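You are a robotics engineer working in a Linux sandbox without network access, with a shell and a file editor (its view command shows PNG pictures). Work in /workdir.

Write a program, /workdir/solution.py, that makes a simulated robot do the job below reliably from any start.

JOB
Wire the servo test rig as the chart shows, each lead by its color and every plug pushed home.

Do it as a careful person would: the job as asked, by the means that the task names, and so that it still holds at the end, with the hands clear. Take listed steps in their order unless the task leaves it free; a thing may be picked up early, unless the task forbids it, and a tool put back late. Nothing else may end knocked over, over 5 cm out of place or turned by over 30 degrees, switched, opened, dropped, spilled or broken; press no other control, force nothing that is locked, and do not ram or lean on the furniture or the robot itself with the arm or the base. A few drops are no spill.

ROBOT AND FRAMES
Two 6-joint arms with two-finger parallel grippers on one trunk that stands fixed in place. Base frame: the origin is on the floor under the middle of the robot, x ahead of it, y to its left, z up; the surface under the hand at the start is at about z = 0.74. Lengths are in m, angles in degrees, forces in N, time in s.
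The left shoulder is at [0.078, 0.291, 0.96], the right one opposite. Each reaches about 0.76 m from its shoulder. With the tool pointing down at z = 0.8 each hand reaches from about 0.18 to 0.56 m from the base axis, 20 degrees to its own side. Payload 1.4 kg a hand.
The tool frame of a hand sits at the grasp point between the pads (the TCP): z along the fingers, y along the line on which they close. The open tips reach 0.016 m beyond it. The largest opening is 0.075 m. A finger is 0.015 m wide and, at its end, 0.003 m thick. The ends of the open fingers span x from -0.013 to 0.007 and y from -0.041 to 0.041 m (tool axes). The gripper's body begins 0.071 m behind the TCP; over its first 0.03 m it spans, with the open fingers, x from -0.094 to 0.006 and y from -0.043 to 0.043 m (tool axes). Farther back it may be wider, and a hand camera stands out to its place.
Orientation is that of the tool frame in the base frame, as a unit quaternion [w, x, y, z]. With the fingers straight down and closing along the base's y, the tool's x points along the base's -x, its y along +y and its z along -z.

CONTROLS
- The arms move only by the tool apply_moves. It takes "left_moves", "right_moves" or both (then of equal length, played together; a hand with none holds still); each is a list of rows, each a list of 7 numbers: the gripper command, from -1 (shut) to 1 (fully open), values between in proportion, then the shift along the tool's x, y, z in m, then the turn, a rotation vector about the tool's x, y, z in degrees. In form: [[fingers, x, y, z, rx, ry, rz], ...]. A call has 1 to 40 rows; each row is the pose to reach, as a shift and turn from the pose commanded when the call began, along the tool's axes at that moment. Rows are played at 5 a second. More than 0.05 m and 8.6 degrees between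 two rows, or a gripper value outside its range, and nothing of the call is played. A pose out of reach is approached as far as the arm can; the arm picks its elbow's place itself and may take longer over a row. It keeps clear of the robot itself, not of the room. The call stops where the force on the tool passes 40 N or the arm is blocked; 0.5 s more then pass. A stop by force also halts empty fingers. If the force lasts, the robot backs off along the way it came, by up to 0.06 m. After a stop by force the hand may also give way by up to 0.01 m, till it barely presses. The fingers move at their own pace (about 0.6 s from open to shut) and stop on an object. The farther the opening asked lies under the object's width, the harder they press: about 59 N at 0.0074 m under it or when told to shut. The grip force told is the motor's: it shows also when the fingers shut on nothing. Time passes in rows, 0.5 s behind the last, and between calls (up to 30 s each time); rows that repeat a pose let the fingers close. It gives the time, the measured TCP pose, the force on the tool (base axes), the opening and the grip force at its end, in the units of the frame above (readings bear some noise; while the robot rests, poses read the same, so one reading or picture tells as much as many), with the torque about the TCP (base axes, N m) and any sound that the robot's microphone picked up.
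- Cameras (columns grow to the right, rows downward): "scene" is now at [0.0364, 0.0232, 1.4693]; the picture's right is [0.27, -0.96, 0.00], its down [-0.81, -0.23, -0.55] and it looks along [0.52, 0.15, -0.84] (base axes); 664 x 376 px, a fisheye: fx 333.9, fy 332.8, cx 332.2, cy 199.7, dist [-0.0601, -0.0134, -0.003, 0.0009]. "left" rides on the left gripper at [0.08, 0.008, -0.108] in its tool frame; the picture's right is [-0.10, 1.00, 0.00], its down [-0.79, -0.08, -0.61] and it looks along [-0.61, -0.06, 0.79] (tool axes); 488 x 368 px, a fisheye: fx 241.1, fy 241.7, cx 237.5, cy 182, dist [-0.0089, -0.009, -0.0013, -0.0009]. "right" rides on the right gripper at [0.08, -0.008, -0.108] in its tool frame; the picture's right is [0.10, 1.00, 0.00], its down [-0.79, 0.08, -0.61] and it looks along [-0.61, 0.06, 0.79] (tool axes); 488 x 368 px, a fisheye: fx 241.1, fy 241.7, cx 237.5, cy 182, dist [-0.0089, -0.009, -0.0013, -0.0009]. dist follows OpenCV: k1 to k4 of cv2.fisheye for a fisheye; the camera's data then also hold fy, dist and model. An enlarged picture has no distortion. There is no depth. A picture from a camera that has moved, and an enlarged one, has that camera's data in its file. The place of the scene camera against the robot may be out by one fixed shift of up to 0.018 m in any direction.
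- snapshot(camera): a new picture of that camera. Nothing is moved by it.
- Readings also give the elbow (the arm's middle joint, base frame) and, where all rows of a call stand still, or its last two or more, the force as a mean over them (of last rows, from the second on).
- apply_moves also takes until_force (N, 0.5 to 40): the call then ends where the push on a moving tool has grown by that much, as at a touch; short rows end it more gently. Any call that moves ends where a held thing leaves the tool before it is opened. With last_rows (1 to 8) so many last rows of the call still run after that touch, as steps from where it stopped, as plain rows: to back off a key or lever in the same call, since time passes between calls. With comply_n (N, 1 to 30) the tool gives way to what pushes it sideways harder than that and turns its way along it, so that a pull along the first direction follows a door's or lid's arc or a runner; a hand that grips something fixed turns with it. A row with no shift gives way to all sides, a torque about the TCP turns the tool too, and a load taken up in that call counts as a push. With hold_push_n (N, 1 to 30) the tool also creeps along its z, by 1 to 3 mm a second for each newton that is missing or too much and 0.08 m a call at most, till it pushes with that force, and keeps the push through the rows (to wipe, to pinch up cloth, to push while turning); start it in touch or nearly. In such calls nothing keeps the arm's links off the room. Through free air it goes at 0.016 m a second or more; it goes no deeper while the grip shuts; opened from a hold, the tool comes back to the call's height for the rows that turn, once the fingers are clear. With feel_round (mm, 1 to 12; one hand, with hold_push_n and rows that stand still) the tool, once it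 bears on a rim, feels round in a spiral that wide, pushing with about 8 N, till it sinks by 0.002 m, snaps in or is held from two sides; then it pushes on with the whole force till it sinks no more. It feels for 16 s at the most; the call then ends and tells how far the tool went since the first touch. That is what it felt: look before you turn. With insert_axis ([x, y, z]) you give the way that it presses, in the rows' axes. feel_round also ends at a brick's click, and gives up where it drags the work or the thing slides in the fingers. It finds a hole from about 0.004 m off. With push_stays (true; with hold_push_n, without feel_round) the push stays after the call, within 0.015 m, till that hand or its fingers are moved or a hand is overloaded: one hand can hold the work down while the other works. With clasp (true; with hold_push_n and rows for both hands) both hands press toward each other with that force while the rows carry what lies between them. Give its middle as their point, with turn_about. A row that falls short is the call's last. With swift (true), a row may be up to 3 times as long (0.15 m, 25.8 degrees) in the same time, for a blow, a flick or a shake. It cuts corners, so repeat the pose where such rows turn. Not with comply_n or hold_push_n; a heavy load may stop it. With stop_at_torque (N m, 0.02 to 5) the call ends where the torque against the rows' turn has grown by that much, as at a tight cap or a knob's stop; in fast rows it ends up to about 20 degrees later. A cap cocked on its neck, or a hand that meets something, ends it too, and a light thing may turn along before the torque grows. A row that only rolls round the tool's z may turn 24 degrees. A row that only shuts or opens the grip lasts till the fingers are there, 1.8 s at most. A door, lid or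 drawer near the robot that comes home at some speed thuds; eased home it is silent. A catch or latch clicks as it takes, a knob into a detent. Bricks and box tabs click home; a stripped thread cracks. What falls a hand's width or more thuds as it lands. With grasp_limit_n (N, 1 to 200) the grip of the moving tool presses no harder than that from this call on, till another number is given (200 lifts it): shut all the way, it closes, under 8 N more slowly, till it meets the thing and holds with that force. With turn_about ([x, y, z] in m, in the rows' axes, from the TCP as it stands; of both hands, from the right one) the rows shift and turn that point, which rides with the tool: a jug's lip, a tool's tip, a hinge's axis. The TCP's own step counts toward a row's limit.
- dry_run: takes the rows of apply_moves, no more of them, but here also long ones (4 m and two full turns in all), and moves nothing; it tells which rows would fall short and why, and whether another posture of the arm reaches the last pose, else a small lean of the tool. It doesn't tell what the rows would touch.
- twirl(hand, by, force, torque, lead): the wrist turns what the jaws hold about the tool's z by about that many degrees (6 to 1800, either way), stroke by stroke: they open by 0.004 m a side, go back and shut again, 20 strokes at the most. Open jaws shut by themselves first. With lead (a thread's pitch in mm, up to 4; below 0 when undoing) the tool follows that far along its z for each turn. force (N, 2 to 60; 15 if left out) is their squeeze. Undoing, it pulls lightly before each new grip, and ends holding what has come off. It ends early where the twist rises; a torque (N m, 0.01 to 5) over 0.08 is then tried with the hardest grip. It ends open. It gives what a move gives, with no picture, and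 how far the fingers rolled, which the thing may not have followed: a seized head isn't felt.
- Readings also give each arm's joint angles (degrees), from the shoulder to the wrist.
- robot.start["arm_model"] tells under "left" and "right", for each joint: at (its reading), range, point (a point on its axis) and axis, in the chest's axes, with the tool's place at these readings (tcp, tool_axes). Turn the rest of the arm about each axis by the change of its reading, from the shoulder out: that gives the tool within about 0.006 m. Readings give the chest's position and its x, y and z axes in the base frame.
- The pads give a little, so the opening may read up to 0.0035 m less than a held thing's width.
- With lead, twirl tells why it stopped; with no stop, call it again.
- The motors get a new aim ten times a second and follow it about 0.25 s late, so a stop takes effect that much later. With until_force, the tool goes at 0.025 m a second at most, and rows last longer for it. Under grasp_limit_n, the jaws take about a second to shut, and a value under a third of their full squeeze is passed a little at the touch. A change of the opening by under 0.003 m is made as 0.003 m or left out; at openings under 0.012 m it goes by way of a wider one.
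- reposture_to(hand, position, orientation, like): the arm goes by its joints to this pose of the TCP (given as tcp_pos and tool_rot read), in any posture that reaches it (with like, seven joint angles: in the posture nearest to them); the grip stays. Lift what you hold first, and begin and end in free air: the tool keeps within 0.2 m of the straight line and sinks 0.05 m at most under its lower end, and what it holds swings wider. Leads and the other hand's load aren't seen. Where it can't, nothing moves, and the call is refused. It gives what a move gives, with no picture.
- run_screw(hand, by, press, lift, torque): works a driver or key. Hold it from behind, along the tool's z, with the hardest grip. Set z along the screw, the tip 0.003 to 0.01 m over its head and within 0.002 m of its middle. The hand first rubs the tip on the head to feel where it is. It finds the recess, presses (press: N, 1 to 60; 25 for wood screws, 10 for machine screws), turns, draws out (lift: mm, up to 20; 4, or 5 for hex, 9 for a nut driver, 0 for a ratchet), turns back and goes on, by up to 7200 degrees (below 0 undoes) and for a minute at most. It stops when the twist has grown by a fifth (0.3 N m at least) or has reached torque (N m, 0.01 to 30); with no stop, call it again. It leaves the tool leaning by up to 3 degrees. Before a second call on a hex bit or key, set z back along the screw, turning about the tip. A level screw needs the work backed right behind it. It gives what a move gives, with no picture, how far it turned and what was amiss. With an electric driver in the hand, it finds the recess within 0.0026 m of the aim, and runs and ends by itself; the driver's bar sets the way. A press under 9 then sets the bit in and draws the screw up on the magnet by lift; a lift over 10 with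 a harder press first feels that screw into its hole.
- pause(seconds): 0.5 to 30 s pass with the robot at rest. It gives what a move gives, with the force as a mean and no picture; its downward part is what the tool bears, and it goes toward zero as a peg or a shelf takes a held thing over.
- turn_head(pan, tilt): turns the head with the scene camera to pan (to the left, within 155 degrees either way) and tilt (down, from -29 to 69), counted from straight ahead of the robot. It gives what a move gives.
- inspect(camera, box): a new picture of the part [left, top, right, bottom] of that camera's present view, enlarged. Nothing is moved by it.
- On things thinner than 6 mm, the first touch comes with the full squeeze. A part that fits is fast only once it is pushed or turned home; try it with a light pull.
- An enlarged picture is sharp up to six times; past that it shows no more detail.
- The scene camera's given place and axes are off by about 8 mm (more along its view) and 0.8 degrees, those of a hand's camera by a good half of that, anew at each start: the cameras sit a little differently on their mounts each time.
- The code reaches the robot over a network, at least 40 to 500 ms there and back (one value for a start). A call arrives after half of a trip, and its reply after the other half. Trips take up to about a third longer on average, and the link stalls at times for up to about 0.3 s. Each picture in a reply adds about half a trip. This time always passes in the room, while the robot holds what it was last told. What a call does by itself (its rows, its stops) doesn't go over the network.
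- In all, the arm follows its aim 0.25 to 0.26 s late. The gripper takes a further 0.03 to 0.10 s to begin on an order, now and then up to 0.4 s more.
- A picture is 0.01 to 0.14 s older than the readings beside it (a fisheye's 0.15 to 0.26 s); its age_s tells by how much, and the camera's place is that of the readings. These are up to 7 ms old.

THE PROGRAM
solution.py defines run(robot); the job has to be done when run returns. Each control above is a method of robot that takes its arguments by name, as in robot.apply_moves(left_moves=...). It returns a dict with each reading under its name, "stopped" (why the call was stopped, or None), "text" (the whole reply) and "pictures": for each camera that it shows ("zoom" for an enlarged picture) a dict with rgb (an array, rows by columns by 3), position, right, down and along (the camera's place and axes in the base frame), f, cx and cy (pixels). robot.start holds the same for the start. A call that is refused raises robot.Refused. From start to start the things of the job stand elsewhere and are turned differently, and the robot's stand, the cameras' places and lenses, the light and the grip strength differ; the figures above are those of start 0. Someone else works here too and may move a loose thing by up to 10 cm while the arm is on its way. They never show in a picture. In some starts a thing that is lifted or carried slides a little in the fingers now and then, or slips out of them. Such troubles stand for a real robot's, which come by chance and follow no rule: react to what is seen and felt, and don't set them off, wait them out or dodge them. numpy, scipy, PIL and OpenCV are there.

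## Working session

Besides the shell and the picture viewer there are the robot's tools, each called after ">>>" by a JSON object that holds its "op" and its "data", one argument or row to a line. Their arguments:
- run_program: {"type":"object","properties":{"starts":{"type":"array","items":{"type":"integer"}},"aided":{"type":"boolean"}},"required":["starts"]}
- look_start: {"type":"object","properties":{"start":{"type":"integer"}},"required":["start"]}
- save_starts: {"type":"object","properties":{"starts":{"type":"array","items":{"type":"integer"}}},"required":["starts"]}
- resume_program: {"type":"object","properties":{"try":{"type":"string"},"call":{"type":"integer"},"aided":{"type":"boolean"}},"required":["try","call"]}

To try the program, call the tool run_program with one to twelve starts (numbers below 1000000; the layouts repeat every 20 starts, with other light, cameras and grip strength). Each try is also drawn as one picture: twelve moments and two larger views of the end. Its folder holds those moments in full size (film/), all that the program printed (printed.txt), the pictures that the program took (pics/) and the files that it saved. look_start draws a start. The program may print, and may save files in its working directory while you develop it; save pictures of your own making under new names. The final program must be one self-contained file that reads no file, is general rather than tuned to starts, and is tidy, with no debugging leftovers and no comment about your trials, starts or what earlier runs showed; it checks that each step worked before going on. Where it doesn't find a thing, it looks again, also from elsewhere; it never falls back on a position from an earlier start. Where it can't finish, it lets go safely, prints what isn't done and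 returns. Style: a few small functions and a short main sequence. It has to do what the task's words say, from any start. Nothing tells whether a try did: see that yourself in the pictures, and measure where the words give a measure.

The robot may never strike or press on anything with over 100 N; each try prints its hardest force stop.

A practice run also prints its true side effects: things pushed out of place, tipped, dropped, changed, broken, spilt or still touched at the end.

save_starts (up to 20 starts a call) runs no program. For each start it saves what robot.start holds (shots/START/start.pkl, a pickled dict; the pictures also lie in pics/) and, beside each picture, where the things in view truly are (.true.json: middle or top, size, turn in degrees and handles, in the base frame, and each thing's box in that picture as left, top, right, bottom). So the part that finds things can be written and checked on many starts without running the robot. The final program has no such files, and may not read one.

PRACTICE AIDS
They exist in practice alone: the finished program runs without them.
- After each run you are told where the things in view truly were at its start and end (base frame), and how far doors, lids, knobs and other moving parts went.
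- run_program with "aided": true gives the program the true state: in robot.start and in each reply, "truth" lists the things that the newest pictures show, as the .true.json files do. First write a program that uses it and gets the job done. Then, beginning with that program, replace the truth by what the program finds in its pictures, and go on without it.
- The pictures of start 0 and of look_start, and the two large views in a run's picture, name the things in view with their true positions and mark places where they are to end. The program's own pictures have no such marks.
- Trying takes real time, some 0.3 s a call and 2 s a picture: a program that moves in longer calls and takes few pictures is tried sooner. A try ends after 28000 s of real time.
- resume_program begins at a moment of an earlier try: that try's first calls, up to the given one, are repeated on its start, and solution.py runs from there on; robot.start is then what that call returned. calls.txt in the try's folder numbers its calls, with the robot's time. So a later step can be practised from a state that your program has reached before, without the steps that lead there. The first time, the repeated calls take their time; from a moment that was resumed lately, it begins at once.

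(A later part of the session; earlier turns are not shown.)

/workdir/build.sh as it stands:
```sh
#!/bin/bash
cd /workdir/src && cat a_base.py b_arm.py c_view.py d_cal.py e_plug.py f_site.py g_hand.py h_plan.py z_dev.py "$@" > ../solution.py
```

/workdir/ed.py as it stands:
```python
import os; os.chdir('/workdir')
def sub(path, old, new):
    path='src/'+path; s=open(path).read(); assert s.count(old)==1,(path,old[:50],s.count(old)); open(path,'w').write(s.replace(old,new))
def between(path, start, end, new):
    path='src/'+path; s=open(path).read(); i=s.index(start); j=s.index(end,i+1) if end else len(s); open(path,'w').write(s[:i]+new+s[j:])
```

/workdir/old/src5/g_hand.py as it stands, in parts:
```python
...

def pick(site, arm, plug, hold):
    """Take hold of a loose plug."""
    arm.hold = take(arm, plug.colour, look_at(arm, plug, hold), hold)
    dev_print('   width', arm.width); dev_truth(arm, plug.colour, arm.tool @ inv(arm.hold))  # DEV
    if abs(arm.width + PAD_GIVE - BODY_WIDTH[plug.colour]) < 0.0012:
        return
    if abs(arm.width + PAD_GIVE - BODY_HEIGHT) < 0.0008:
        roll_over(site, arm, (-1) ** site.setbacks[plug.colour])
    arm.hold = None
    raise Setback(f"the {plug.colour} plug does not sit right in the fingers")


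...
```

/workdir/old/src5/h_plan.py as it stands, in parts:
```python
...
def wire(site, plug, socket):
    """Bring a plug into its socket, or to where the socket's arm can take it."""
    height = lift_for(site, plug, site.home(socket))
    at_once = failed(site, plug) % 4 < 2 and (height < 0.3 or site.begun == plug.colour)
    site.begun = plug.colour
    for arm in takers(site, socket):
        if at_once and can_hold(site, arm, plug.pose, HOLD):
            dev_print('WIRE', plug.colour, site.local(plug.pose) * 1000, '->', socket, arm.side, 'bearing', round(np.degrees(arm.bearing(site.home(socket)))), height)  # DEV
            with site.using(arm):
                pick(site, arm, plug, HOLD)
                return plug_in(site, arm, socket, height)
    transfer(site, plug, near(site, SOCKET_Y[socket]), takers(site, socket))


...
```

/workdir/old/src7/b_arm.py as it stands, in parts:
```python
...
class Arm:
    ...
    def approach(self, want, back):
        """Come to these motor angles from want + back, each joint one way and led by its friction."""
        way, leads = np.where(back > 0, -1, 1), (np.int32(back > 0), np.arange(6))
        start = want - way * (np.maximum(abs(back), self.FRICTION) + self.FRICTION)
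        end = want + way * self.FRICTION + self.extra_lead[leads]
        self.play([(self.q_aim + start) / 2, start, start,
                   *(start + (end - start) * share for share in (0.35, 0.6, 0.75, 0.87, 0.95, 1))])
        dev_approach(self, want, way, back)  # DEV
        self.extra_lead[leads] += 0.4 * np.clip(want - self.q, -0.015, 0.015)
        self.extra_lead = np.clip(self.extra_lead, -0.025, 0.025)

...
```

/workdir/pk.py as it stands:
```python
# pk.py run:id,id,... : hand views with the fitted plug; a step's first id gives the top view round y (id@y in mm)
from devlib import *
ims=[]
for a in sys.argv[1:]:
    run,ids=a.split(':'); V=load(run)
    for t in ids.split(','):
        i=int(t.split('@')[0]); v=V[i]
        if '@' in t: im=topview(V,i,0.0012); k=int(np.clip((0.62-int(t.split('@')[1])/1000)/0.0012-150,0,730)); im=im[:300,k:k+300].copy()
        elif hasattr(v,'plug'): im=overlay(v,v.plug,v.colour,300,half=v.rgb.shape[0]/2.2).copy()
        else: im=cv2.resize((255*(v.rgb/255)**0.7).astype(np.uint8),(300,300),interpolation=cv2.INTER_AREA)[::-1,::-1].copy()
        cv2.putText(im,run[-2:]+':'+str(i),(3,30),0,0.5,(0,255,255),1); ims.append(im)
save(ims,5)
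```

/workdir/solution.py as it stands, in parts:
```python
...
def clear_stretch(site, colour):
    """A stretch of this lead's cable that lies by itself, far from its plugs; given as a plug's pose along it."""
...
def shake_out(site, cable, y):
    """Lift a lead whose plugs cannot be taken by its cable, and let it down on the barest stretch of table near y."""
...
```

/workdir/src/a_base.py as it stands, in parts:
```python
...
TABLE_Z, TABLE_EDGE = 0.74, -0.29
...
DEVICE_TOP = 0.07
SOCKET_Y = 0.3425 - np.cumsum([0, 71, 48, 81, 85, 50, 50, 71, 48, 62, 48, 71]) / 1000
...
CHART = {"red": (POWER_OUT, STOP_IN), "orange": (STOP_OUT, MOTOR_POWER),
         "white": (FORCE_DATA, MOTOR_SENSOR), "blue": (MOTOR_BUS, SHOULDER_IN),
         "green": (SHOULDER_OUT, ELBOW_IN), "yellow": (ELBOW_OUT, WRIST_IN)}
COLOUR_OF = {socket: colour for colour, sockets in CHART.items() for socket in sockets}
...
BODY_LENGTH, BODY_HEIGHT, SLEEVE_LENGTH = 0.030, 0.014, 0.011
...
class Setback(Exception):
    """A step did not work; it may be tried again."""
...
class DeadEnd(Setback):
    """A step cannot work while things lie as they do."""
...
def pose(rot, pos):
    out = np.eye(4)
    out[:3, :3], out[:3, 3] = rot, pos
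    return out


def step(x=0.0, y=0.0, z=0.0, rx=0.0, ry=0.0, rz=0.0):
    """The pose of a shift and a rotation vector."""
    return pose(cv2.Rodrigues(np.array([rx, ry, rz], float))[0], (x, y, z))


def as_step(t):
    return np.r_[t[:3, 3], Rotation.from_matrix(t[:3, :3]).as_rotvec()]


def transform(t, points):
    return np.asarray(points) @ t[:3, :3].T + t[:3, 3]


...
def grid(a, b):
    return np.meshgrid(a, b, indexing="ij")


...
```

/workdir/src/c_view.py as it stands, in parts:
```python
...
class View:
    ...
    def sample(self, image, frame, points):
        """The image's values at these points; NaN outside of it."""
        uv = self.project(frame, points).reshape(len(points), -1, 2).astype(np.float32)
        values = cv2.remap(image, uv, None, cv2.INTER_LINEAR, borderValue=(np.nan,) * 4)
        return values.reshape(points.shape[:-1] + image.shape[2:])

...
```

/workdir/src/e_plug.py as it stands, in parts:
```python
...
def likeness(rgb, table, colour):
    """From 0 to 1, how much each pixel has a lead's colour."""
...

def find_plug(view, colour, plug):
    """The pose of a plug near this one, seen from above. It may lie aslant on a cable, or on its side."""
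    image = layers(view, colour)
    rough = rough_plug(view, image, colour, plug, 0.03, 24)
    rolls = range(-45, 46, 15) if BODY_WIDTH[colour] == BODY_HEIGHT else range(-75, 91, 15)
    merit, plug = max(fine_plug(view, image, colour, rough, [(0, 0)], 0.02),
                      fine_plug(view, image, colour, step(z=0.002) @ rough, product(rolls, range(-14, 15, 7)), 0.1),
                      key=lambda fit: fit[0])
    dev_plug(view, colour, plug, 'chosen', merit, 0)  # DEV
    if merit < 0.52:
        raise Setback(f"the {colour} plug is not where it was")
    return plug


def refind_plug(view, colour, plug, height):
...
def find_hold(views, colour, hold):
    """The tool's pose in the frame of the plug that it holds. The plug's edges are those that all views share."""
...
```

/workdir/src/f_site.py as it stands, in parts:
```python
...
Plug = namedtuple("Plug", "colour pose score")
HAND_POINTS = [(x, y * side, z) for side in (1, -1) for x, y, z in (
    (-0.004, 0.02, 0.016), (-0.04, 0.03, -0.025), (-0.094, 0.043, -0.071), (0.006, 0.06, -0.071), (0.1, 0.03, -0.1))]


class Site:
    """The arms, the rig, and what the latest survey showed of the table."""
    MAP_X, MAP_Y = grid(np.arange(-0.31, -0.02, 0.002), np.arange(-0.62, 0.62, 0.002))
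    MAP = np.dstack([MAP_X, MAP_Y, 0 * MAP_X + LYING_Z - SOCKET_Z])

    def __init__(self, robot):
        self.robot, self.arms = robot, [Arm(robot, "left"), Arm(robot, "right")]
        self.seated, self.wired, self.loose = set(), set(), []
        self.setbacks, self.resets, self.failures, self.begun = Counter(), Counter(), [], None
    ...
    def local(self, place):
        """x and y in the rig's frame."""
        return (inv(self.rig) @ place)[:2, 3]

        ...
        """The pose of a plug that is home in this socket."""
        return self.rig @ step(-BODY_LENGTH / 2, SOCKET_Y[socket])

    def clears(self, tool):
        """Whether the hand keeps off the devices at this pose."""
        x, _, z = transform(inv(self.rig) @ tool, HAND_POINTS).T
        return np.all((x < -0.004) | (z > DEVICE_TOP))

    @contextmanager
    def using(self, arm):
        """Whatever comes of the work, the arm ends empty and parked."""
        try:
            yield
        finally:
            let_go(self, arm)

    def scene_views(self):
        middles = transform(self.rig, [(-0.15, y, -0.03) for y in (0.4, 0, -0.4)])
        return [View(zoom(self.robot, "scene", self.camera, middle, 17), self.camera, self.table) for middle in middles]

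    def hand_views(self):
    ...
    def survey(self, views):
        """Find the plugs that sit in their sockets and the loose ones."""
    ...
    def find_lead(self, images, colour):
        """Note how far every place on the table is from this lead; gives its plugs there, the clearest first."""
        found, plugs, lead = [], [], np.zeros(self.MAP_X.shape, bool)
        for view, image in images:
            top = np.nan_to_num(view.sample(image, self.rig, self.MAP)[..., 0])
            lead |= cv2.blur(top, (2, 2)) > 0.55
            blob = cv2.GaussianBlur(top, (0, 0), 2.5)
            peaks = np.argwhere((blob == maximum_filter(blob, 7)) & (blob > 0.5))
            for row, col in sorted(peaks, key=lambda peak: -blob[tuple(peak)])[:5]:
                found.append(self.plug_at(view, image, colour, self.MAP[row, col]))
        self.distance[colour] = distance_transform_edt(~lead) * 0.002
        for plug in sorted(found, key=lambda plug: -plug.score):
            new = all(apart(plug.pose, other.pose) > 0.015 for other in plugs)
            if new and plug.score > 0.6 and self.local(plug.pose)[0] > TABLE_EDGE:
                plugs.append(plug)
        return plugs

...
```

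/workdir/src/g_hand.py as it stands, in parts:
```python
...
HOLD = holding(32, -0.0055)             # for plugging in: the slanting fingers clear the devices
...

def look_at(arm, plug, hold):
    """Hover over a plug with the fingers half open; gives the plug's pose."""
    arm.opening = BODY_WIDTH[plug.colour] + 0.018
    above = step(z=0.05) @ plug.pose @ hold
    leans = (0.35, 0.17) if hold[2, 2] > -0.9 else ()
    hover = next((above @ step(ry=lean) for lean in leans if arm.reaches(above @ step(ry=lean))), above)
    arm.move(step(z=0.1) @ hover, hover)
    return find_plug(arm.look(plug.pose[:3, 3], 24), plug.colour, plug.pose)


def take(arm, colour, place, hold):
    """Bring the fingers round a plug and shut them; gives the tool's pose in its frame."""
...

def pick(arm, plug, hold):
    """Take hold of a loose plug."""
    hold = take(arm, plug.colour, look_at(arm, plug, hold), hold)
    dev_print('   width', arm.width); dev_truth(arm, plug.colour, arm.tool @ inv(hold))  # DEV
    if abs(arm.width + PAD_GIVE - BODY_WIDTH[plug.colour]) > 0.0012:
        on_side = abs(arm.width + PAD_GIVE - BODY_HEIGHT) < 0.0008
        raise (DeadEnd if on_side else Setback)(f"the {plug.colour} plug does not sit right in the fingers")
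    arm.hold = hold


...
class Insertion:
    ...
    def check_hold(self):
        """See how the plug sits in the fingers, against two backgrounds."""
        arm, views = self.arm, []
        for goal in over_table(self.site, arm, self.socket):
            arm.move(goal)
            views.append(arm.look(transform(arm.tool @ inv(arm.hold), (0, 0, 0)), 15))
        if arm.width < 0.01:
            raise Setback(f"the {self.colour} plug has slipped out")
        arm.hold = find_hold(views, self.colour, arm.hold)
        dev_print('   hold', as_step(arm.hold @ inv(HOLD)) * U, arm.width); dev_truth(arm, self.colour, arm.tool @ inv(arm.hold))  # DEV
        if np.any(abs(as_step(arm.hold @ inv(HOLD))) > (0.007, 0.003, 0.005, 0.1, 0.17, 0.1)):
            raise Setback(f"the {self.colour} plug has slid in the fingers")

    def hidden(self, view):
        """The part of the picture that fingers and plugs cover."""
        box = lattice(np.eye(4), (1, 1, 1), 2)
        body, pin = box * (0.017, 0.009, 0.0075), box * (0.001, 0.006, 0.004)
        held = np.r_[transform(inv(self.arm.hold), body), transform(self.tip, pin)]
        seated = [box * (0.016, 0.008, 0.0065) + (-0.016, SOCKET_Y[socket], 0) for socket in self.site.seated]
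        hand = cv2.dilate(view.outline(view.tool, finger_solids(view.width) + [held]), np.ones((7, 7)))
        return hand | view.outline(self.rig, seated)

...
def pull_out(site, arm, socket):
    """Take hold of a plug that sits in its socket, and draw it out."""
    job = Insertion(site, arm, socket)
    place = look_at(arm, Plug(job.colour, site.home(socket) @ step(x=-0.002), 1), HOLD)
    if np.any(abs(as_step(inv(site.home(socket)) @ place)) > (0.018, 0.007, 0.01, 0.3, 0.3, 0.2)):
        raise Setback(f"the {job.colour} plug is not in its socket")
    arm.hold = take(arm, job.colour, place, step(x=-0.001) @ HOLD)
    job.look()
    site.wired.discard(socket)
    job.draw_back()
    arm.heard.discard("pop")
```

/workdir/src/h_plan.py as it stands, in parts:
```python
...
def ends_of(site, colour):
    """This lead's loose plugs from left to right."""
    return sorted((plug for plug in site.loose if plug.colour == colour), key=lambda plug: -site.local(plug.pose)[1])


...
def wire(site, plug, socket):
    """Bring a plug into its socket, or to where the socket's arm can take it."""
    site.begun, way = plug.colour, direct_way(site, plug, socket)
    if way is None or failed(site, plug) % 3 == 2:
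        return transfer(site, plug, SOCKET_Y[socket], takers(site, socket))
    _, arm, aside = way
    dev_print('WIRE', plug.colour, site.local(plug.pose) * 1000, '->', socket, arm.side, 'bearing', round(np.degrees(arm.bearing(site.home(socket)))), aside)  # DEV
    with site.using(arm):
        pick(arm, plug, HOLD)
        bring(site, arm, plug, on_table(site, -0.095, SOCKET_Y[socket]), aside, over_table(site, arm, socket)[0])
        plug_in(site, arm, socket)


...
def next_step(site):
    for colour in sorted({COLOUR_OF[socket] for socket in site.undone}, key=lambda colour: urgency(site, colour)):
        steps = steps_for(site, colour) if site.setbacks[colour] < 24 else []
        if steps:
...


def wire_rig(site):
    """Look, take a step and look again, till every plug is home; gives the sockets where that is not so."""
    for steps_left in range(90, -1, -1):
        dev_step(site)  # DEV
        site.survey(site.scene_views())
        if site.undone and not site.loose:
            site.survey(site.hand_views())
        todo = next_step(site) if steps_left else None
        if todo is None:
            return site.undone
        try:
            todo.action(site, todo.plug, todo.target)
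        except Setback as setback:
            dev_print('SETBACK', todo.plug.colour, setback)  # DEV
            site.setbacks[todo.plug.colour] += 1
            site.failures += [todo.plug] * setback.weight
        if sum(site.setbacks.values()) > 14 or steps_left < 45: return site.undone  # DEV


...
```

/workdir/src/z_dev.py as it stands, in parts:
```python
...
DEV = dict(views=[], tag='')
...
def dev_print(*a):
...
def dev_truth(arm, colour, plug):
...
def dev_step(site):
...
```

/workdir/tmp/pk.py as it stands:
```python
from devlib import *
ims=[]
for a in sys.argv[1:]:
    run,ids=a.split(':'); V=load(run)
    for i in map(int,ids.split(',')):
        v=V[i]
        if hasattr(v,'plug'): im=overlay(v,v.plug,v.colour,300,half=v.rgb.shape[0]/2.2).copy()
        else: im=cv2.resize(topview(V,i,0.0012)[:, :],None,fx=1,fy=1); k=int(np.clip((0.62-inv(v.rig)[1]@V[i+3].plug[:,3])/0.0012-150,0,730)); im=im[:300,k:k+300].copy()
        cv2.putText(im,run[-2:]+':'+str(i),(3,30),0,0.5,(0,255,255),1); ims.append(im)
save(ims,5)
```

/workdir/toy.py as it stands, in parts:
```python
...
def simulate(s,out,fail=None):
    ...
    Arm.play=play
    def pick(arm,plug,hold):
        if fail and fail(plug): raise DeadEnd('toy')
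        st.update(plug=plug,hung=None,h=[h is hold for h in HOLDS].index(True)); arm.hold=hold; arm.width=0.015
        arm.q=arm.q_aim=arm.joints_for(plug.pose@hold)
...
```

View /workdir/tmp/a.png

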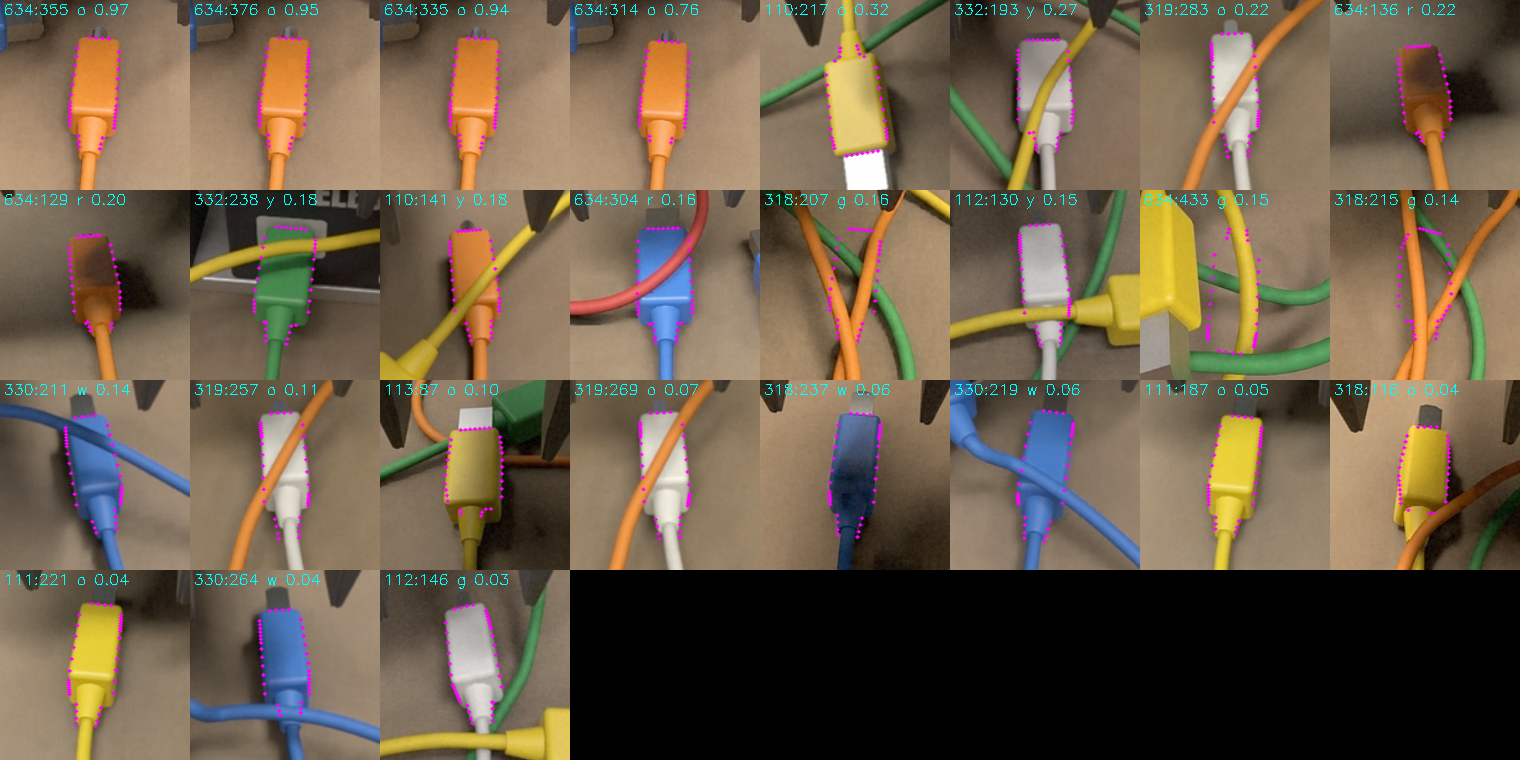

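```bash
cd /workdir && cat > tmp/e3.py <<'EOF'
from ed import *
# plug finding
sub('e_plug.py','''def find_plug(view, colour, plug):
    """The pose of a plug near this one, seen from above. It may lie aslant on a cable, or on its side."""''','''def crossed(view, colour, plug):
    """Whether another lead's cable shows on this plug and runs on beside it."""
    x, y = grid(np.arange(-0.022, 0.0131, 0.0005), (-0.011, 0.011, -0.002, 0, 0.002))
    top = np.nan_to_num(view.sample(view.rgb, plug, np.dstack([x, y, 0 * x + BODY_HEIGHT / 2])))
    shares = [likeness(top, view.table, other).mean(0) for other in CHART if other != colour]
    return any(min(share[:2].max(), share[2:].mean()) > 0.06 for share in shares)


def find_plug(view, colour, plug, wary):
    """The pose of a plug near this one, seen from above. It may lie aslant on a cable, or on its side.
    wary, from 0 to 1: how plainly it has to lie free."""''')
sub('e_plug.py','''        raise Setback(f"the {colour} plug is not where it was")
''','''        raise Setback(f"the {colour} plug is not where it was")
    if merit < 0.52 + 0.2 * wary or wary and crossed(view, colour, plug):
        raise DeadEnd(f"something lies on the {colour} plug")
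''')
sub('g_hand.py','def look_at(arm, plug, hold):','def look_at(arm, plug, hold, wary):')
sub('g_hand.py','24), plug.colour, plug.pose)','24), plug.colour, plug.pose, wary)')
sub('g_hand.py','''def pick(arm, plug, hold):
    """Take hold of a loose plug."""
    hold = take(arm, plug.colour, look_at(arm, plug, hold), hold)''','''def pick(site, arm, plug, hold):
    """Take hold of a loose plug; the more setbacks its lead has had, the less freely it needs to lie."""
    place = look_at(arm, plug, hold, max(1 - site.setbacks[plug.colour] / 10, 0))
    hold = take(arm, plug.colour, place, hold)''')
sub('g_hand.py','step(x=-0.002), 1), HOLD)','step(x=-0.002), 1), HOLD, 0)')
sub('h_plan.py','pick(arm, plug, hold)','pick(site, arm, plug, hold)')
sub('h_plan.py','pick(arm, plug, HOLD)','pick(site, arm, plug, HOLD)')
# an unlikely hold is not taken on
between('g_hand.py','        arm.hold = find_hold(views','    def hidden','''        hold = find_hold(views, self.colour, arm.hold)
        dev_print('   hold', as_step(hold @ inv(HOLD)) * U, arm.width); dev_truth(arm, self.colour, arm.tool @ inv(hold))  # DEV
        if np.any(abs(as_step(hold @ inv(HOLD))) > (0.007, 0.003, 0.005, 0.1, 0.17, 0.1)):
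            raise Setback(f"the {self.colour} plug has slid in the fingers")
        arm.hold = hold

''')
# leads act on the start of an approach too
sub('b_arm.py','''        start = want - way * (np.maximum(abs(back), self.FRICTION) + self.FRICTION)
        end = want + way * self.FRICTION + self.extra_lead[leads]
''','''        end = want + way * self.FRICTION + self.extra_lead[leads]
        start = end - way * (np.maximum(abs(back), self.FRICTION) + 2 * self.FRICTION)
''')
sub('b_arm.py','-0.025, 0.025)','-0.03, 0.03)')
# seated plugs are obstacles; no loose plug reaches into the devices
between('f_site.py','    def clears','    @contextmanager','''    def clears(self, tool):
        """Whether the hand keeps off the devices and the seated plugs at this pose."""
        x, y, z = transform(inv(self.rig) @ tool, HAND_POINTS).T
        on_plug = any(np.any((x > -0.058) & (abs(y - SOCKET_Y[socket]) < 0.014) & (z < 0.01)) for socket in self.seated)
        return np.all((x < -0.004) | (z > DEVICE_TOP)) and not on_plug

''')
between('f_site.py','HAND_POINTS','class Site','''HAND_POINTS = [(x, y * side, z) for side in (1, -1) for x, y, z in (
    (-0.004, 0, 0.016), (-0.004, 0.02, 0.016), (0.007, 0.025, -0.015), (-0.04, 0.03, -0.025),
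    (-0.094, 0.043, -0.071), (0.006, 0.06, -0.071), (0.1, 0.03, -0.1))]


''')
sub('f_site.py','''            if new and plug.score > 0.6 and self.local(plug.pose)[0] > TABLE_EDGE:''','''            ends = [self.local(plug.pose @ step(x=way * BODY_LENGTH / 2))[0] for way in (1, -1)]
            if new and plug.score > 0.6 and TABLE_EDGE < np.mean(ends) and max(ends) < 0:''')
# look from elsewhere when a plug is missing
between('h_plan.py','def wire_rig','        if todo is None:','''def look_ahead(site):
    """Survey the table and choose the next step; where a plug is missed, the hands' cameras look for it too."""
    views = site.scene_views()
    site.survey(views)
    todo = next_step(site)
    colours = [todo.plug.colour] if todo else [COLOUR_OF[socket] for socket in site.undone]
    if any(len(ends_of(site, colour)) + len(site.seated & set(CHART[colour])) < 2 for colour in colours):
        site.survey(views + site.hand_views())
        todo = next_step(site)
    return todo


def wire_rig(site):
    """Look, take a step and look again, till every plug is home; gives the sockets where that is not so."""
    for steps_left in range(90, -1, -1):
        dev_step(site)  # DEV
        todo = look_ahead(site)
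''')
sub('h_plan.py','''        if todo is None:
            return site.undone''','''        if todo is None or not steps_left:
            return site.undone''')
sub('h_plan.py','> 14 or steps_left < 45','> 20 or steps_left < 40')
EOF
./py tmp/e3.py; sed -i 's/def pick(arm,plug,hold):/def pick(site,arm,plug,hold):/; s/ pick(arm,/ pick(None,arm,/g' toy.py; ./build.sh; sed -n '/^def look_ahead/,/^def run/p' src/h_plan.py; export OMP_NUM_THREADS=1 OPENBLAS_NUM_THREADS=1; (timeout 550 ./py toy.py 020_start0 020_start1 020_start2 021_start8 > tmp/t1.txt 2>&1 & timeout 550 ./py toy.py 023_start14 021_start12 023_start18 > tmp/t2.txt 2>&1; wait); cat tmp/t1.txt tmp/t2.txt | cut -c1-420
```

```text
def look_ahead(site):
    """Survey the table and choose the next step; where a plug is missed, the hands' cameras look for it too."""
    views = site.scene_views()
    site.survey(views)
    todo = next_step(site)
    colours = [todo.plug.colour] if todo else [COLOUR_OF[socket] for socket in site.undone]
    if any(len(ends_of(site, colour)) + len(site.seated & set(CHART[colour])) < 2 for colour in colours):
        site.survey(views + site.hand_views())
        todo = next_step(site)
    return todo


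def wire_rig(site):
    """Look, take a step and look again, till every plug is home; gives the sockets where that is not so."""
    for steps_left in range(90, -1, -1):
        dev_step(site)  # DEV
        todo = look_ahead(site)
        if todo is None or not steps_left:
            return site.undone
        try:
            todo.action(site, todo.plug, todo.target)
        except Setback as setback:
            dev_print('SETBACK', todo.plug.colour, setback)  # DEV
            site.setbacks[todo.plug.colour] += 1
            site.failures += [todo.plug] * setback.weight
        if sum(site.setbacks.values()) > 20 or steps_left < 40: return site.undone  # DEV


def run(robot):
020_start0 0.52 0.04 12: r0 W -34>-49,-9/0; r0 W -27>-41,-9/0; l1 B 28>49,-9/0H-12; l0 B 38>41,-9/0; r:G8(-17); r:G9(-23); l:R0(24); l:R1(19); r:Y11(4)H+6; r:Y10(-26); l:O2(-3)H-12; l:O4(10); r0 W -41>14,-9/27H-12; l:W5(2); l:W3(14); l:B6(49)H-6; r:B7(-11) | 12 14s
020_start1 0.52 -0.01 12: r0 W -37>-49,-9/-1; r0 W -30>-41,-9/-1; l0 B 36>49,-9/-1; l0 B 29>41,-9/-1; l:R0(29); l:R1(22); r:G8(-21); r:G9(-28); r:Y11(4)H+6; r:Y10(-26); l:O2(-8)H-12; l:O4(10); r0 W -41>13,-9/-1H-12; r:W5(2); l:W3(13); l:B6(49)H-6; r:B7(-11) | 12 11s
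020_start2 0.52 0.04 12: r1 W -27>-49,-9/-1H+12; r0 W -38>-41,-9/0; l0 B 33>47,-9/0; l1 B 27>41,-9/0; r:G8(-17); r:G9(-24); l:R0(30); l:R1(23); r:Y11(4)H+6; r:Y10(-26); l:O2(-4)H-12; l:O4(10); l:B6(47)H-6; r:B7(-11); r0 W -41>14,-9/27H-12; l:W5(2); l:W3(14) | 12 14s
021_start8 0.51 0.14 12: r0 W -38>-49,-9/-1; r0 W -32>-42,-9/-1; l0 B 34>49,-9/-1; l0 B 28>41,-9/-1; r1 G -22>-22,-9/-1; r:G9(-22); r1 G -15>-16,-9/-1; r:G8(-16); l:R0(23); l:R1(17); r:Y11(2)H+6; r:Y10(-26); l:O2(3)H-12; l:O4(10); r0 W -42>3,-12/-1H-12; l:W3(3)H-12; l:W5(2); l:B7(41)H+9; l:B6(-1) | 12 24s
023_start14 0.53 0.02 12: r0 W -37>-49,-9/2; r0 W -31>-41,-9/2; l1 B 27>49,-9/2H-12; l0 B 38>41,-9/2; r:G8(-17); r:G9(-24); l:R0(23); l:R1(17); r:Y11(4)H+6; r:Y10(-26); l:O2(-7)H-12; l:O4(10); r0 W -41>14,-9/2H-12; l:W5(2); l:W3(14); l:B6(49)H-6; r:B7(-11) | 12 14s
021_start12 0.47 0.14 12: r1 W -35>-49,-9/0; r0 W -30>-42,-9/0; l0 B 34>49,-9/0; l0 B 27>41,-9/0; r:G9(-21); r:G8(-16); l:R0(20); l:R1(14); l1 Y 2>-25,-9/0H+20; r:Y11(-25)H+6; r1 Y -26>-28,-9/0; r:Y10(-28); l:O2(-4)H-12; l1 O 10>6,-9/0; l:O4(6); l:B7(41)H+12; l1 B 0>-3,-9/0; l:B6(-3); r0 W -42>1,-9/0H-16; l:W3(1)H-12; l1 W 2>0,-9/0; l:W5(0) | 12 51s
023_start18 0.51 0.15 12: r0 W -40>-49,-9/0; r0 W -34>-42,-9/0; l0 B 40>49,-9/0; l0 B 33>41,-9/0; r:G9(-20); r:G8(-13); l:R0(26); l:R1(20); r:Y11(2)H+6; r:Y10(-26); l:O2(-4)H-12; l:O4(10); r0 W -42>3,-15/0H-12; l:W3(3)H-12; l:W5(2); l:B7(41)H+9; l:B6(-1) | 12 21s
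```

```bash
cd /workdir && cat > src/x_shake.py <<'EOF'

_wire_rig = wire_rig
def wire_rig(site):
    for colour in ('yellow', 'orange'):
        dev_step(site)
        site.survey(site.scene_views())
        cable = clear_stretch(site, colour)
        try:
            if cable:
                shake_out(site, cable, site.local(cable.pose)[1])
        except Setback as setback:
            dev_print('SETBACK', colour, setback)
    return _wire_rig(site)
EOF
./build.sh x_shake.py && cp solution.py old/sol_027.py && python3 -c "import solution"
```

```text
(no output)
```

>>> {"op": "run_program", "data": {
  "starts": [21,23,44,25,27,29,50,51,35,36],
  "aided": true
}}

```text
start 21: the program ran to its end; ended at 2461 s after 1179 calls; force stops 1, the hardest at 40 N; side effects: none; picture: runs/027_start21/film.png
truly, at the start (base frame, m): red lead middle [0.363, 0.274, 0.743]; red plug middle [0.465, 0.293, 0.747], turned -99.0 degrees; red plug middle [0.455, 0.225, 0.747], turned -98.0 degrees; orange lead middle [0.362, -0.099, 0.743]; orange plug middle [0.465, -0.088, 0.747], turned -103.0 degrees; orange plug middle [0.451, -0.154, 0.747], turned -103.0 degrees; white lead middle [0.281, -0.359, 0.743]; white plug middle [0.373, -0.312, 0.747], turned -82.0 degrees; white plug middle [0.383, -0.379, 0.747], turned -82.0 degrees; blue lead middle [0.256, 0.339, 0.743]; blue plug middle [0.36, 0.361, 0.747], turned -97.0 degrees; blue plug middle [0.351, 0.293, 0.747], turned -97.0 degrees; green lead middle [0.358, -0.271, 0.743]; green plug middle [0.446, -0.217, 0.747], turned -73.0 degrees; green plug middle [0.466, -0.282, 0.747], turned -73.0 degrees; yellow lead middle [0.31, 0.06, 0.743]
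truly, at the end (base frame, m): red lead middle [0.408, 0.307, 0.758]; red plug middle [0.505, 0.34, 0.776], turned -90.0 degrees; red plug middle [0.505, 0.269, 0.776], turned -90.0 degrees; orange lead middle [0.455, 0.151, 0.766]; orange plug middle [0.504, 0.054, 0.776], turned -49.0 degrees; orange plug middle [0.505, 0.221, 0.776], turned -75.0 degrees; white lead middle [0.473, 0.081, 0.76]; white plug middle [0.505, 0.14, 0.776], turned -90.0 degrees; white plug middle [0.505, 0.005, 0.776], turned -90.0 degrees; blue lead middle [0.408, -0.081, 0.759]; blue plug middle [0.506, -0.045, 0.776], turned -90.0 degrees; blue plug middle [0.506, -0.116, 0.776], turned -90.0 degrees; green lead middle [0.409, -0.186, 0.758]; green plug middle [0.506, -0.164, 0.776], turned -90.0 degrees; green plug middle [0.506, -0.226, 0.776], turned -90.0 degrees; yellow lead middle [0.463, -0.27, 0.776]
All twelve plugs have snapped home and are seen in their sockets.

start 23: the program ran to its end; ended at 2269 s after 1007 calls; force stops 1, the hardest at 40 N; side effects: none; picture: runs/027_start23/film.png
truly, at the start (base frame, m): red lead middle [0.289, 0.34, 0.743]; red plug middle [0.387, 0.376, 0.747], turned -89.0 degrees; red plug middle [0.389, 0.308, 0.747], turned -89.0 degrees; orange lead middle [0.369, 0.063, 0.743]; orange plug middle [0.47, 0.087, 0.747], turned -95.0 degrees; orange plug middle [0.464, 0.02, 0.747], turned -95.0 degrees; white lead middle [0.336, -0.253, 0.743]; white plug middle [0.41, -0.181, 0.747], turned -65.0 degrees; white plug middle [0.44, -0.242, 0.747], turned -64.0 degrees; blue lead middle [0.333, 0.491, 0.743]; blue plug middle [0.437, 0.509, 0.747], turned -99.0 degrees; blue plug middle [0.427, 0.442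, 0.747], turned -99.0 degrees; green lead middle [0.353, -0.136, 0.743]; green plug middle [0.41, -0.048, 0.747], turned -52.0 degrees; green plug middle [0.452, -0.102, 0.747], turned -52.0 degrees; yellow lead middle [0.376, 0.212, 0.743]
truly, at the end (base frame, m): red lead middle [0.408, 0.457, 0.759]; red plug middle [0.505, 0.49, 0.776], turned -90.0 degrees; red plug middle [0.504, 0.419, 0.776], turned -90.0 degrees; orange lead middle [0.475, 0.265, 0.778]; orange plug middle [0.504, 0.371, 0.776], turned 92.0 degrees; orange plug middle [0.504, 0.205, 0.776], turned 19.0 degrees; white lead middle [0.412, 0.223, 0.758]; white plug middle [0.504, 0.29, 0.776], turned -90.0 degrees; white plug middle [0.504, 0.155, 0.776], turned -90.0 degrees; blue lead middle [0.408, 0.066, 0.759]; blue plug middle [0.506, 0.105, 0.776], turned -90.0 degrees; blue plug middle [0.506, 0.034, 0.776], turned -90.0 degrees; green lead middle [0.409, -0.039, 0.759]; green plug middle [0.506, -0.014, 0.776], turned -90.0 degrees; green plug middle [0.507, -0.076, 0.776], turned -90.0 degrees; yellow lead middle [0.421, 0.114, 0.753]
Not done: no yellow plug is home in socket 11 from the left
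Not done: no yellow plug is home in socket 12 from the left

start 44: the program ran to its end; ended at 1697 s after 847 calls; force stops 0; side effects: none; picture: runs/027_start44/film.png
truly, at the start (base frame, m): red lead middle [0.233, 0.41, 0.743]; red plug middle [0.336, 0.394, 0.747], turned -118.0 degrees; red plug middle [0.304, 0.333, 0.747], turned -118.0 degrees; orange lead middle [0.261, 0.122, 0.743]; orange plug middle [0.347, 0.182, 0.747], turned -74.0 degrees; orange plug middle [0.366, 0.116, 0.747], turned -74.0 degrees; white lead middle [0.275, -0.151, 0.743]; white plug middle [0.376, -0.128, 0.747], turned -96.0 degrees; white plug middle [0.369, -0.195, 0.747], turned -96.0 degrees; blue lead middle [0.221, 0.547, 0.743]; blue plug middle [0.318, 0.588, 0.747], turned -86.0 degrees; blue plug middle [0.323, 0.52, 0.747], turned -86.0 degrees; green lead middle [0.281, -0.055, 0.743]; green plug middle [0.357, 0.018, 0.747], turned -65.0 degrees; green plug middle [0.386, -0.044, 0.747], turned -65.0 degrees; yellow lead middle [0.293, 0.316, 0.743]
truly, at the end (base frame, m): red lead middle [0.359, 0.51, 0.758]; red plug middle [0.455, 0.54, 0.776], turned -90.0 degrees; red plug middle [0.455, 0.469, 0.776], turned -90.0 degrees; orange lead middle [0.365, 0.336, 0.758]; orange plug middle [0.455, 0.421, 0.776], turned -90.0 degrees; orange plug middle [0.455, 0.255, 0.776], turned -90.0 degrees; white lead middle [0.362, 0.274, 0.758]; white plug middle [0.454, 0.34, 0.776], turned -90.0 degrees; white plug middle [0.454, 0.205, 0.776], turned -90.0 degrees; blue lead middle [0.358, 0.117, 0.759]; blue plug middle [0.457, 0.155, 0.776], turned -90.0 degrees; blue plug middle [0.456, 0.084, 0.776], turned -90.0 degrees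; green lead middle [0.359, 0.012, 0.759]; green plug middle [0.456, 0.036, 0.776], turned -90.0 degrees; green plug middle [0.456, -0.026, 0.776], turned -90.0 degrees; yellow lead middle [0.359, -0.105, 0.759]
All twelve plugs have snapped home and are seen in their sockets.

start 25: the program ran to its end; ended at 1522 s after 753 calls; force stops 0; side effects: none; picture: runs/027_start25/film.png
truly, at the start (base frame, m): red lead middle [0.311, 0.278, 0.743]; red plug middle [0.411, 0.308, 0.747], turned -92.0 degrees; red plug middle [0.409, 0.24, 0.747], turned -92.0 degrees; orange lead middle [0.295, -0.022, 0.743]; orange plug middle [0.378, 0.041, 0.747], turned -72.0 degrees; orange plug middle [0.4, -0.023, 0.747], turned -72.0 degrees; white lead middle [0.305, -0.264, 0.743]; white plug middle [0.408, -0.276, 0.747], turned -116.0 degrees; white plug middle [0.378, -0.338, 0.747], turned -116.0 degrees; blue lead middle [0.336, 0.394, 0.743]; blue plug middle [0.431, 0.44, 0.747], turned -83.0 degrees; blue plug middle [0.439, 0.373, 0.747], turned -83.0 degrees; green lead middle [0.314, -0.157, 0.743]; green plug middle [0.402, -0.098, 0.747], turned -75.0 degrees; green plug middle [0.419, -0.164, 0.747], turned -75.0 degrees; yellow lead middle [0.36, 0.085, 0.743]
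truly, at the end (base frame, m): red lead middle [0.408, 0.357, 0.759]; red plug middle [0.505, 0.39, 0.776], turned -90.0 degrees; red plug middle [0.505, 0.319, 0.776], turned -90.0 degrees; orange lead middle [0.415, 0.188, 0.758]; orange plug middle [0.505, 0.271, 0.776], turned -89.0 degrees; orange plug middle [0.505, 0.105, 0.776], turned -90.0 degrees; white lead middle [0.412, 0.123, 0.759]; white plug middle [0.504, 0.19, 0.776], turned -90.0 degrees; white plug middle [0.504, 0.055, 0.776], turned -90.0 degrees; blue lead middle [0.409, -0.035, 0.759]; blue plug middle [0.506, 0.005, 0.776], turned -90.0 degrees; blue plug middle [0.506, -0.065, 0.776], turned -92.0 degrees; green lead middle [0.409, -0.146, 0.759]; green plug middle [0.506, -0.114, 0.776], turned -90.0 degrees; green plug middle [0.506, -0.176, 0.776], turned -90.0 degrees; yellow lead middle [0.408, -0.257, 0.759]
All twelve plugs have snapped home and are seen in their sockets.

start 27: the program ran to its end; ended at 2769 s after 1083 calls; force stops 0; side effects: none; picture: runs/027_start27/film.png
truly, at the start (base frame, m): red lead middle [0.349, 0.348, 0.743]; red plug middle [0.449, 0.378, 0.747], turned -93.0 degrees; red plug middle [0.446, 0.31, 0.747], turned -93.0 degrees; orange lead middle [0.317, 0.054, 0.743]; orange plug middle [0.416, 0.087, 0.747], turned -91.0 degrees; orange plug middle [0.415, 0.019, 0.747], turned -91.0 degrees; white lead middle [0.255, -0.157, 0.743]; white plug middle [0.355, -0.132, 0.747], turned -95.0 degrees; white plug middle [0.349, -0.2, 0.747], turned -95.0 degrees; blue lead middle [0.36, 0.472, 0.743]; blue plug middle [0.465, 0.487, 0.747], turned -101.0 degrees; blue plug middle [0.453, 0.42, 0.747], turned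 -101.0 degrees; green lead middle [0.365, -0.109, 0.743]; green plug middle [0.442, -0.079, 0.747], turned -65.0 degrees; green plug middle [0.471, -0.141, 0.747], turned -65.0 degrees; yellow lead middle [0.307, 0.243, 0.743]
truly, at the end (base frame, m): red lead middle [0.408, 0.456, 0.76]; red plug middle [0.504, 0.49, 0.776], turned -90.0 degrees; red plug middle [0.505, 0.419, 0.776], turned -90.0 degrees; orange lead middle [0.415, 0.288, 0.759]; orange plug middle [0.504, 0.371, 0.776], turned -89.0 degrees; orange plug middle [0.505, 0.205, 0.776], turned -90.0 degrees; white lead middle [0.412, 0.223, 0.758]; white plug middle [0.504, 0.29, 0.776], turned -90.0 degrees; white plug middle [0.504, 0.155, 0.776], turned -90.0 degrees; blue lead middle [0.409, 0.065, 0.758]; blue plug middle [0.506, 0.105, 0.776], turned -90.0 degrees; blue plug middle [0.506, 0.034, 0.776], turned -90.0 degrees; green lead middle [0.419, -0.011, 0.774]; green plug middle [0.506, -0.014, 0.776], turned -90.0 degrees; green plug middle [0.506, -0.076, 0.776], turned -90.0 degrees; yellow lead middle [0.37, -0.158, 0.755]
Not done: no yellow plug is home in socket 11 from the left
Not done: no yellow plug is home in socket 12 from the left

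start 29: the program ran to its end; ended at 1858 s after 913 calls; force stops 1, the hardest at 40 N; side effects: none; picture: runs/027_start29/film.png
truly, at the start (base frame, m): red lead middle [0.319, 0.335, 0.743]; red plug middle [0.404, 0.396, 0.747], turned -73.0 degrees; red plug middle [0.423, 0.331, 0.747], turned -73.0 degrees; orange lead middle [0.359, 0.098, 0.743]; orange plug middle [0.46, 0.122, 0.747], turned -96.0 degrees; orange plug middle [0.454, 0.054, 0.747], turned -96.0 degrees; white lead middle [0.317, -0.148, 0.743]; white plug middle [0.421, -0.144, 0.747], turned -107.0 degrees; white plug middle [0.401, -0.209, 0.747], turned -107.0 degrees; blue lead middle [0.249, 0.46, 0.743]; blue plug middle [0.344, 0.507, 0.747], turned -82.0 degrees; blue plug middle [0.353, 0.44, 0.747], turned -82.0 degrees; green lead middle [0.28, -0.063, 0.743]; green plug middle [0.366, -0.001, 0.747], turned -73.0 degrees; green plug middle [0.386, -0.066, 0.747], turned -73.0 degrees; yellow lead middle [0.303, 0.197, 0.743]
truly, at the end (base frame, m): red lead middle [0.408, 0.459, 0.758]; red plug middle [0.504, 0.49, 0.776], turned -90.0 degrees; red plug middle [0.505, 0.419, 0.776], turned -90.0 degrees; orange lead middle [0.415, 0.293, 0.773]; orange plug middle [0.505, 0.205, 0.776], turned 90.0 degrees; orange plug middle [0.504, 0.371, 0.775], turned 90.0 degrees; white lead middle [0.41, 0.224, 0.772]; white plug middle [0.504, 0.29, 0.776], turned -90.0 degrees; white plug middle [0.504, 0.155, 0.776], turned -90.0 degrees; blue lead middle [0.409, 0.064, 0.759]; blue plug middle [0.506, 0.105, 0.776], turned -90.0 degrees; blue plug middle [0.506, 0.034, 0.776], turned -90.0 degrees; green lead middle [0.409, -0.045, 0.759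]; green plug middle [0.506, -0.014, 0.776], turned -90.0 degrees; green plug middle [0.506, -0.076, 0.776], turned -90.0 degrees; yellow lead middle [0.408, -0.16, 0.759]
All twelve plugs have snapped home and are seen in their sockets.

start 50: the program ran to its end; ended at 2422 s after 1108 calls; force stops 0; side effects: none; picture: runs/027_start50/film.png
truly, at the start (base frame, m): red lead middle [0.299, 0.294, 0.743]; red plug middle [0.401, 0.313, 0.747], turned -98.0 degrees; red plug middle [0.391, 0.246, 0.747], turned -98.0 degrees; orange lead middle [0.352, -0.017, 0.743]; orange plug middle [0.44, 0.039, 0.747], turned -76.0 degrees; orange plug middle [0.456, -0.027, 0.747], turned -76.0 degrees; white lead middle [0.27, -0.221, 0.743]; white plug middle [0.368, -0.256, 0.747], turned -129.0 degrees; white plug middle [0.325, -0.309, 0.747], turned -129.0 degrees; blue lead middle [0.37, 0.371, 0.743]; blue plug middle [0.465, 0.42, 0.747], turned -82.0 degrees; blue plug middle [0.475, 0.353, 0.747], turned -82.0 degrees; green lead middle [0.346, -0.113, 0.743]; green plug middle [0.451, -0.118, 0.747], turned -111.0 degrees; green plug middle [0.427, -0.181, 0.747], turned -111.0 degrees; yellow lead middle [0.341, 0.159, 0.743]
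truly, at the end (base frame, m): red lead middle [0.408, 0.357, 0.759]; red plug middle [0.505, 0.39, 0.776], turned -90.0 degrees; red plug middle [0.505, 0.319, 0.776], turned -89.0 degrees; orange lead middle [0.363, -0.407, 0.759]; orange plug middle [0.43, -0.408, 0.75], turned 122.0 degrees; orange plug middle [0.388, -0.479, 0.747], turned 141.0 degrees; white lead middle [0.412, 0.123, 0.758]; white plug middle [0.504, 0.19, 0.776], turned -90.0 degrees; white plug middle [0.504, 0.055, 0.776], turned -90.0 degrees; blue lead middle [0.245, 0.042, 0.781]; blue plug middle [0.287, -0.005, 0.748], turned 122.0 degrees; blue plug middle [0.304, 0.065, 0.751], turned 79.0 degrees; green lead middle [0.409, -0.149, 0.764]; green plug middle [0.506, -0.114, 0.777], turned -90.0 degrees; green plug middle [0.507, -0.176, 0.776], turned -90.0 degrees; yellow lead middle [0.41, -0.248, 0.768]
Not done: no orange plug is home in socket 3 from the left
Not done: no orange plug is home in socket 5 from the left
Not done: no blue plug is home in socket 7 from the left
Not done: no blue plug is home in socket 8 from the left

start 51: the program ran to its end; ended at 2240 s after 1025 calls; force stops 1, the hardest at 40 N; side effects: none; picture: runs/027_start51/film.png
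truly, at the start (base frame, m): red lead middle [0.365, 0.407, 0.743]; red plug middle [0.469, 0.411, 0.747], turned -107.0 degrees; red plug middle [0.449, 0.346, 0.747], turned -107.0 degrees; orange lead middle [0.283, 0.153, 0.743]; orange plug middle [0.372, 0.207, 0.747], turned -78.0 degrees; orange plug middle [0.387, 0.141, 0.747], turned -78.0 degrees; white lead middle [0.229, -0.132, 0.743]; white plug middle [0.312, -0.071, 0.747], turned -72.0 degrees; white plug middle [0.332, -0.135, 0.747], turned -72.0 degrees; blue lead middle [0.314, 0.546, 0.743]; blue plug middle [0.41, 0.592, 0.747], turned -83.0 degrees; blue plug middle [0.418, 0.525, 0.747], turned -83.0 degrees; green lead middle [0.315, -0.026, 0.743]; green plug middle [0.391, 0.042, 0.747], turned -61.0 degrees; green plug middle [0.424, -0.018, 0.747], turned -61.0 degrees; yellow lead middle [0.364, 0.275, 0.743]
truly, at the end (base frame, m): red lead middle [0.408, 0.509, 0.758]; red plug middle [0.505, 0.54, 0.776], turned -90.0 degrees; red plug middle [0.505, 0.469, 0.776], turned -89.0 degrees; orange lead middle [0.415, 0.34, 0.757]; orange plug middle [0.504, 0.42, 0.775], turned -88.0 degrees; orange plug middle [0.505, 0.255, 0.776], turned -91.0 degrees; white lead middle [0.386, -0.147, 0.75]; white plug middle [0.457, -0.079, 0.751], turned -81.0 degrees; white plug middle [0.495, -0.165, 0.747], turned -63.0 degrees; blue lead middle [0.409, 0.115, 0.759]; blue plug middle [0.506, 0.155, 0.776], turned -90.0 degrees; blue plug middle [0.506, 0.084, 0.776], turned -90.0 degrees; green lead middle [0.409, 0.01, 0.759]; green plug middle [0.506, 0.036, 0.776], turned -90.0 degrees; green plug middle [0.506, -0.026, 0.776], turned -90.0 degrees; yellow lead middle [0.334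, -0.079, 0.761]
Not done: no white plug is home in socket 4 from the left
Not done: no white plug is home in socket 6 from the left
Not done: no yellow plug is home in socket 11 from the left
Not done: no yellow plug is home in socket 12 from the left

start 35: the program ran to its end; ended at 2732 s after 1262 calls; force stops 0; side effects: none; picture: runs/027_start35/film.png
truly, at the start (base frame, m): red lead middle [0.333, 0.274, 0.743]; red plug middle [0.437, 0.272, 0.747], turned -110.0 degrees; red plug middle [0.414, 0.208, 0.747], turned -110.0 degrees; orange lead middle [0.289, -0.013, 0.744]; orange plug middle [0.393, 0.009, 0.747], turned -93.0 degrees; orange plug middle [0.381, -0.055, 0.747], turned -95.0 degrees; white lead middle [0.365, -0.314, 0.743]; white plug middle [0.468, -0.311, 0.747], turned -108.0 degrees; white plug middle [0.447, -0.376, 0.747], turned -108.0 degrees; blue lead middle [0.344, 0.366, 0.743]; blue plug middle [0.446, 0.396, 0.747], turned -92.0 degrees; blue plug middle [0.443, 0.328, 0.747], turned -92.0 degrees; green lead middle [0.329, -0.096, 0.743]; green plug middle [0.435, -0.1, 0.747], turned -111.0 degrees; green plug middle [0.411, -0.164, 0.747], turned -111.0 degrees; yellow lead middle [0.306, 0.075, 0.743]
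truly, at the end (base frame, m): red lead middle [0.457, 0.359, 0.806]; red plug middle [0.504, 0.319, 0.776], turned -122.0 degrees; red plug middle [0.505, 0.39, 0.776], turned 65.0 degrees; orange lead middle [0.415, 0.189, 0.758]; orange plug middle [0.504, 0.271, 0.776], turned -90.0 degrees; orange plug middle [0.505, 0.105, 0.776], turned -90.0 degrees; white lead middle [0.412, 0.123, 0.758]; white plug middle [0.504, 0.19, 0.776], turned -90.0 degrees; white plug middle [0.504, 0.055, 0.776], turned -90.0 degrees; blue lead middle [0.438, -0.058, 0.77]; blue plug middle [0.506, 0.005, 0.776], turned -90.0 degrees; blue plug middle [0.505, -0.065, 0.777], turned 87.0 degrees; green lead middle [0.409, -0.146, 0.759]; green plug middle [0.507, -0.114, 0.776], turned -90.0 degrees; green plug middle [0.507, -0.176, 0.776], turned -90.0 degrees; yellow lead middle [0.363, 0.482, 0.763]
Not done: no yellow plug is home in socket 11 from the left
Not done: no yellow plug is home in socket 12 from the left

start 36: the program ran to its end; ended at 3797 s after 1720 calls; force stops 0; side effects: none; picture: runs/027_start36/film.png
truly, at the start (base frame, m): red lead middle [0.322, 0.3, 0.743]; red plug middle [0.402, 0.367, 0.747], turned -69.0 degrees; red plug middle [0.426, 0.303, 0.747], turned -69.0 degrees; orange lead middle [0.328, 0.084, 0.743]; orange plug middle [0.431, 0.099, 0.747], turned -101.0 degrees; orange plug middle [0.419, 0.032, 0.747], turned -101.0 degrees; white lead middle [0.359, -0.246, 0.743]; white plug middle [0.455, -0.208, 0.747], turned -87.0 degrees; white plug middle [0.458, -0.276, 0.747], turned -87.0 degrees; blue lead middle [0.334, 0.508, 0.743]; blue plug middle [0.434, 0.543, 0.747], turned -89.0 degrees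; blue plug middle [0.435, 0.475, 0.747], turned -89.0 degrees; green lead middle [0.332, -0.102, 0.743]; green plug middle [0.401, -0.022, 0.747], turned -60.0 degrees; green plug middle [0.436, -0.081, 0.747], turned -60.0 degrees; yellow lead middle [0.343, 0.171, 0.743]
truly, at the end (base frame, m): red lead middle [0.408, 0.459, 0.759]; red plug middle [0.505, 0.49, 0.776], turned -90.0 degrees; red plug middle [0.505, 0.419, 0.776], turned -90.0 degrees; orange lead middle [0.415, 0.292, 0.77]; orange plug middle [0.505, 0.205, 0.776], turned 90.0 degrees; orange plug middle [0.505, 0.371, 0.776], turned 90.0 degrees; white lead middle [0.41, 0.224, 0.772]; white plug middle [0.504, 0.29, 0.776], turned -90.0 degrees; white plug middle [0.505, 0.155, 0.776], turned -90.0 degrees; blue lead middle [0.409, 0.063, 0.758]; blue plug middle [0.506, 0.105, 0.776], turned -90.0 degrees; blue plug middle [0.506, 0.034, 0.776], turned -90.0 degrees; green lead middle [0.409, -0.04, 0.758]; green plug middle [0.506, -0.014, 0.776], turned -90.0 degrees; green plug middle [0.506, -0.076, 0.776], turned -90.0 degrees; yellow lead middle [0.412, -0.177, 0.767]
Not done: no yellow plug is home in socket 11 from the left
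```

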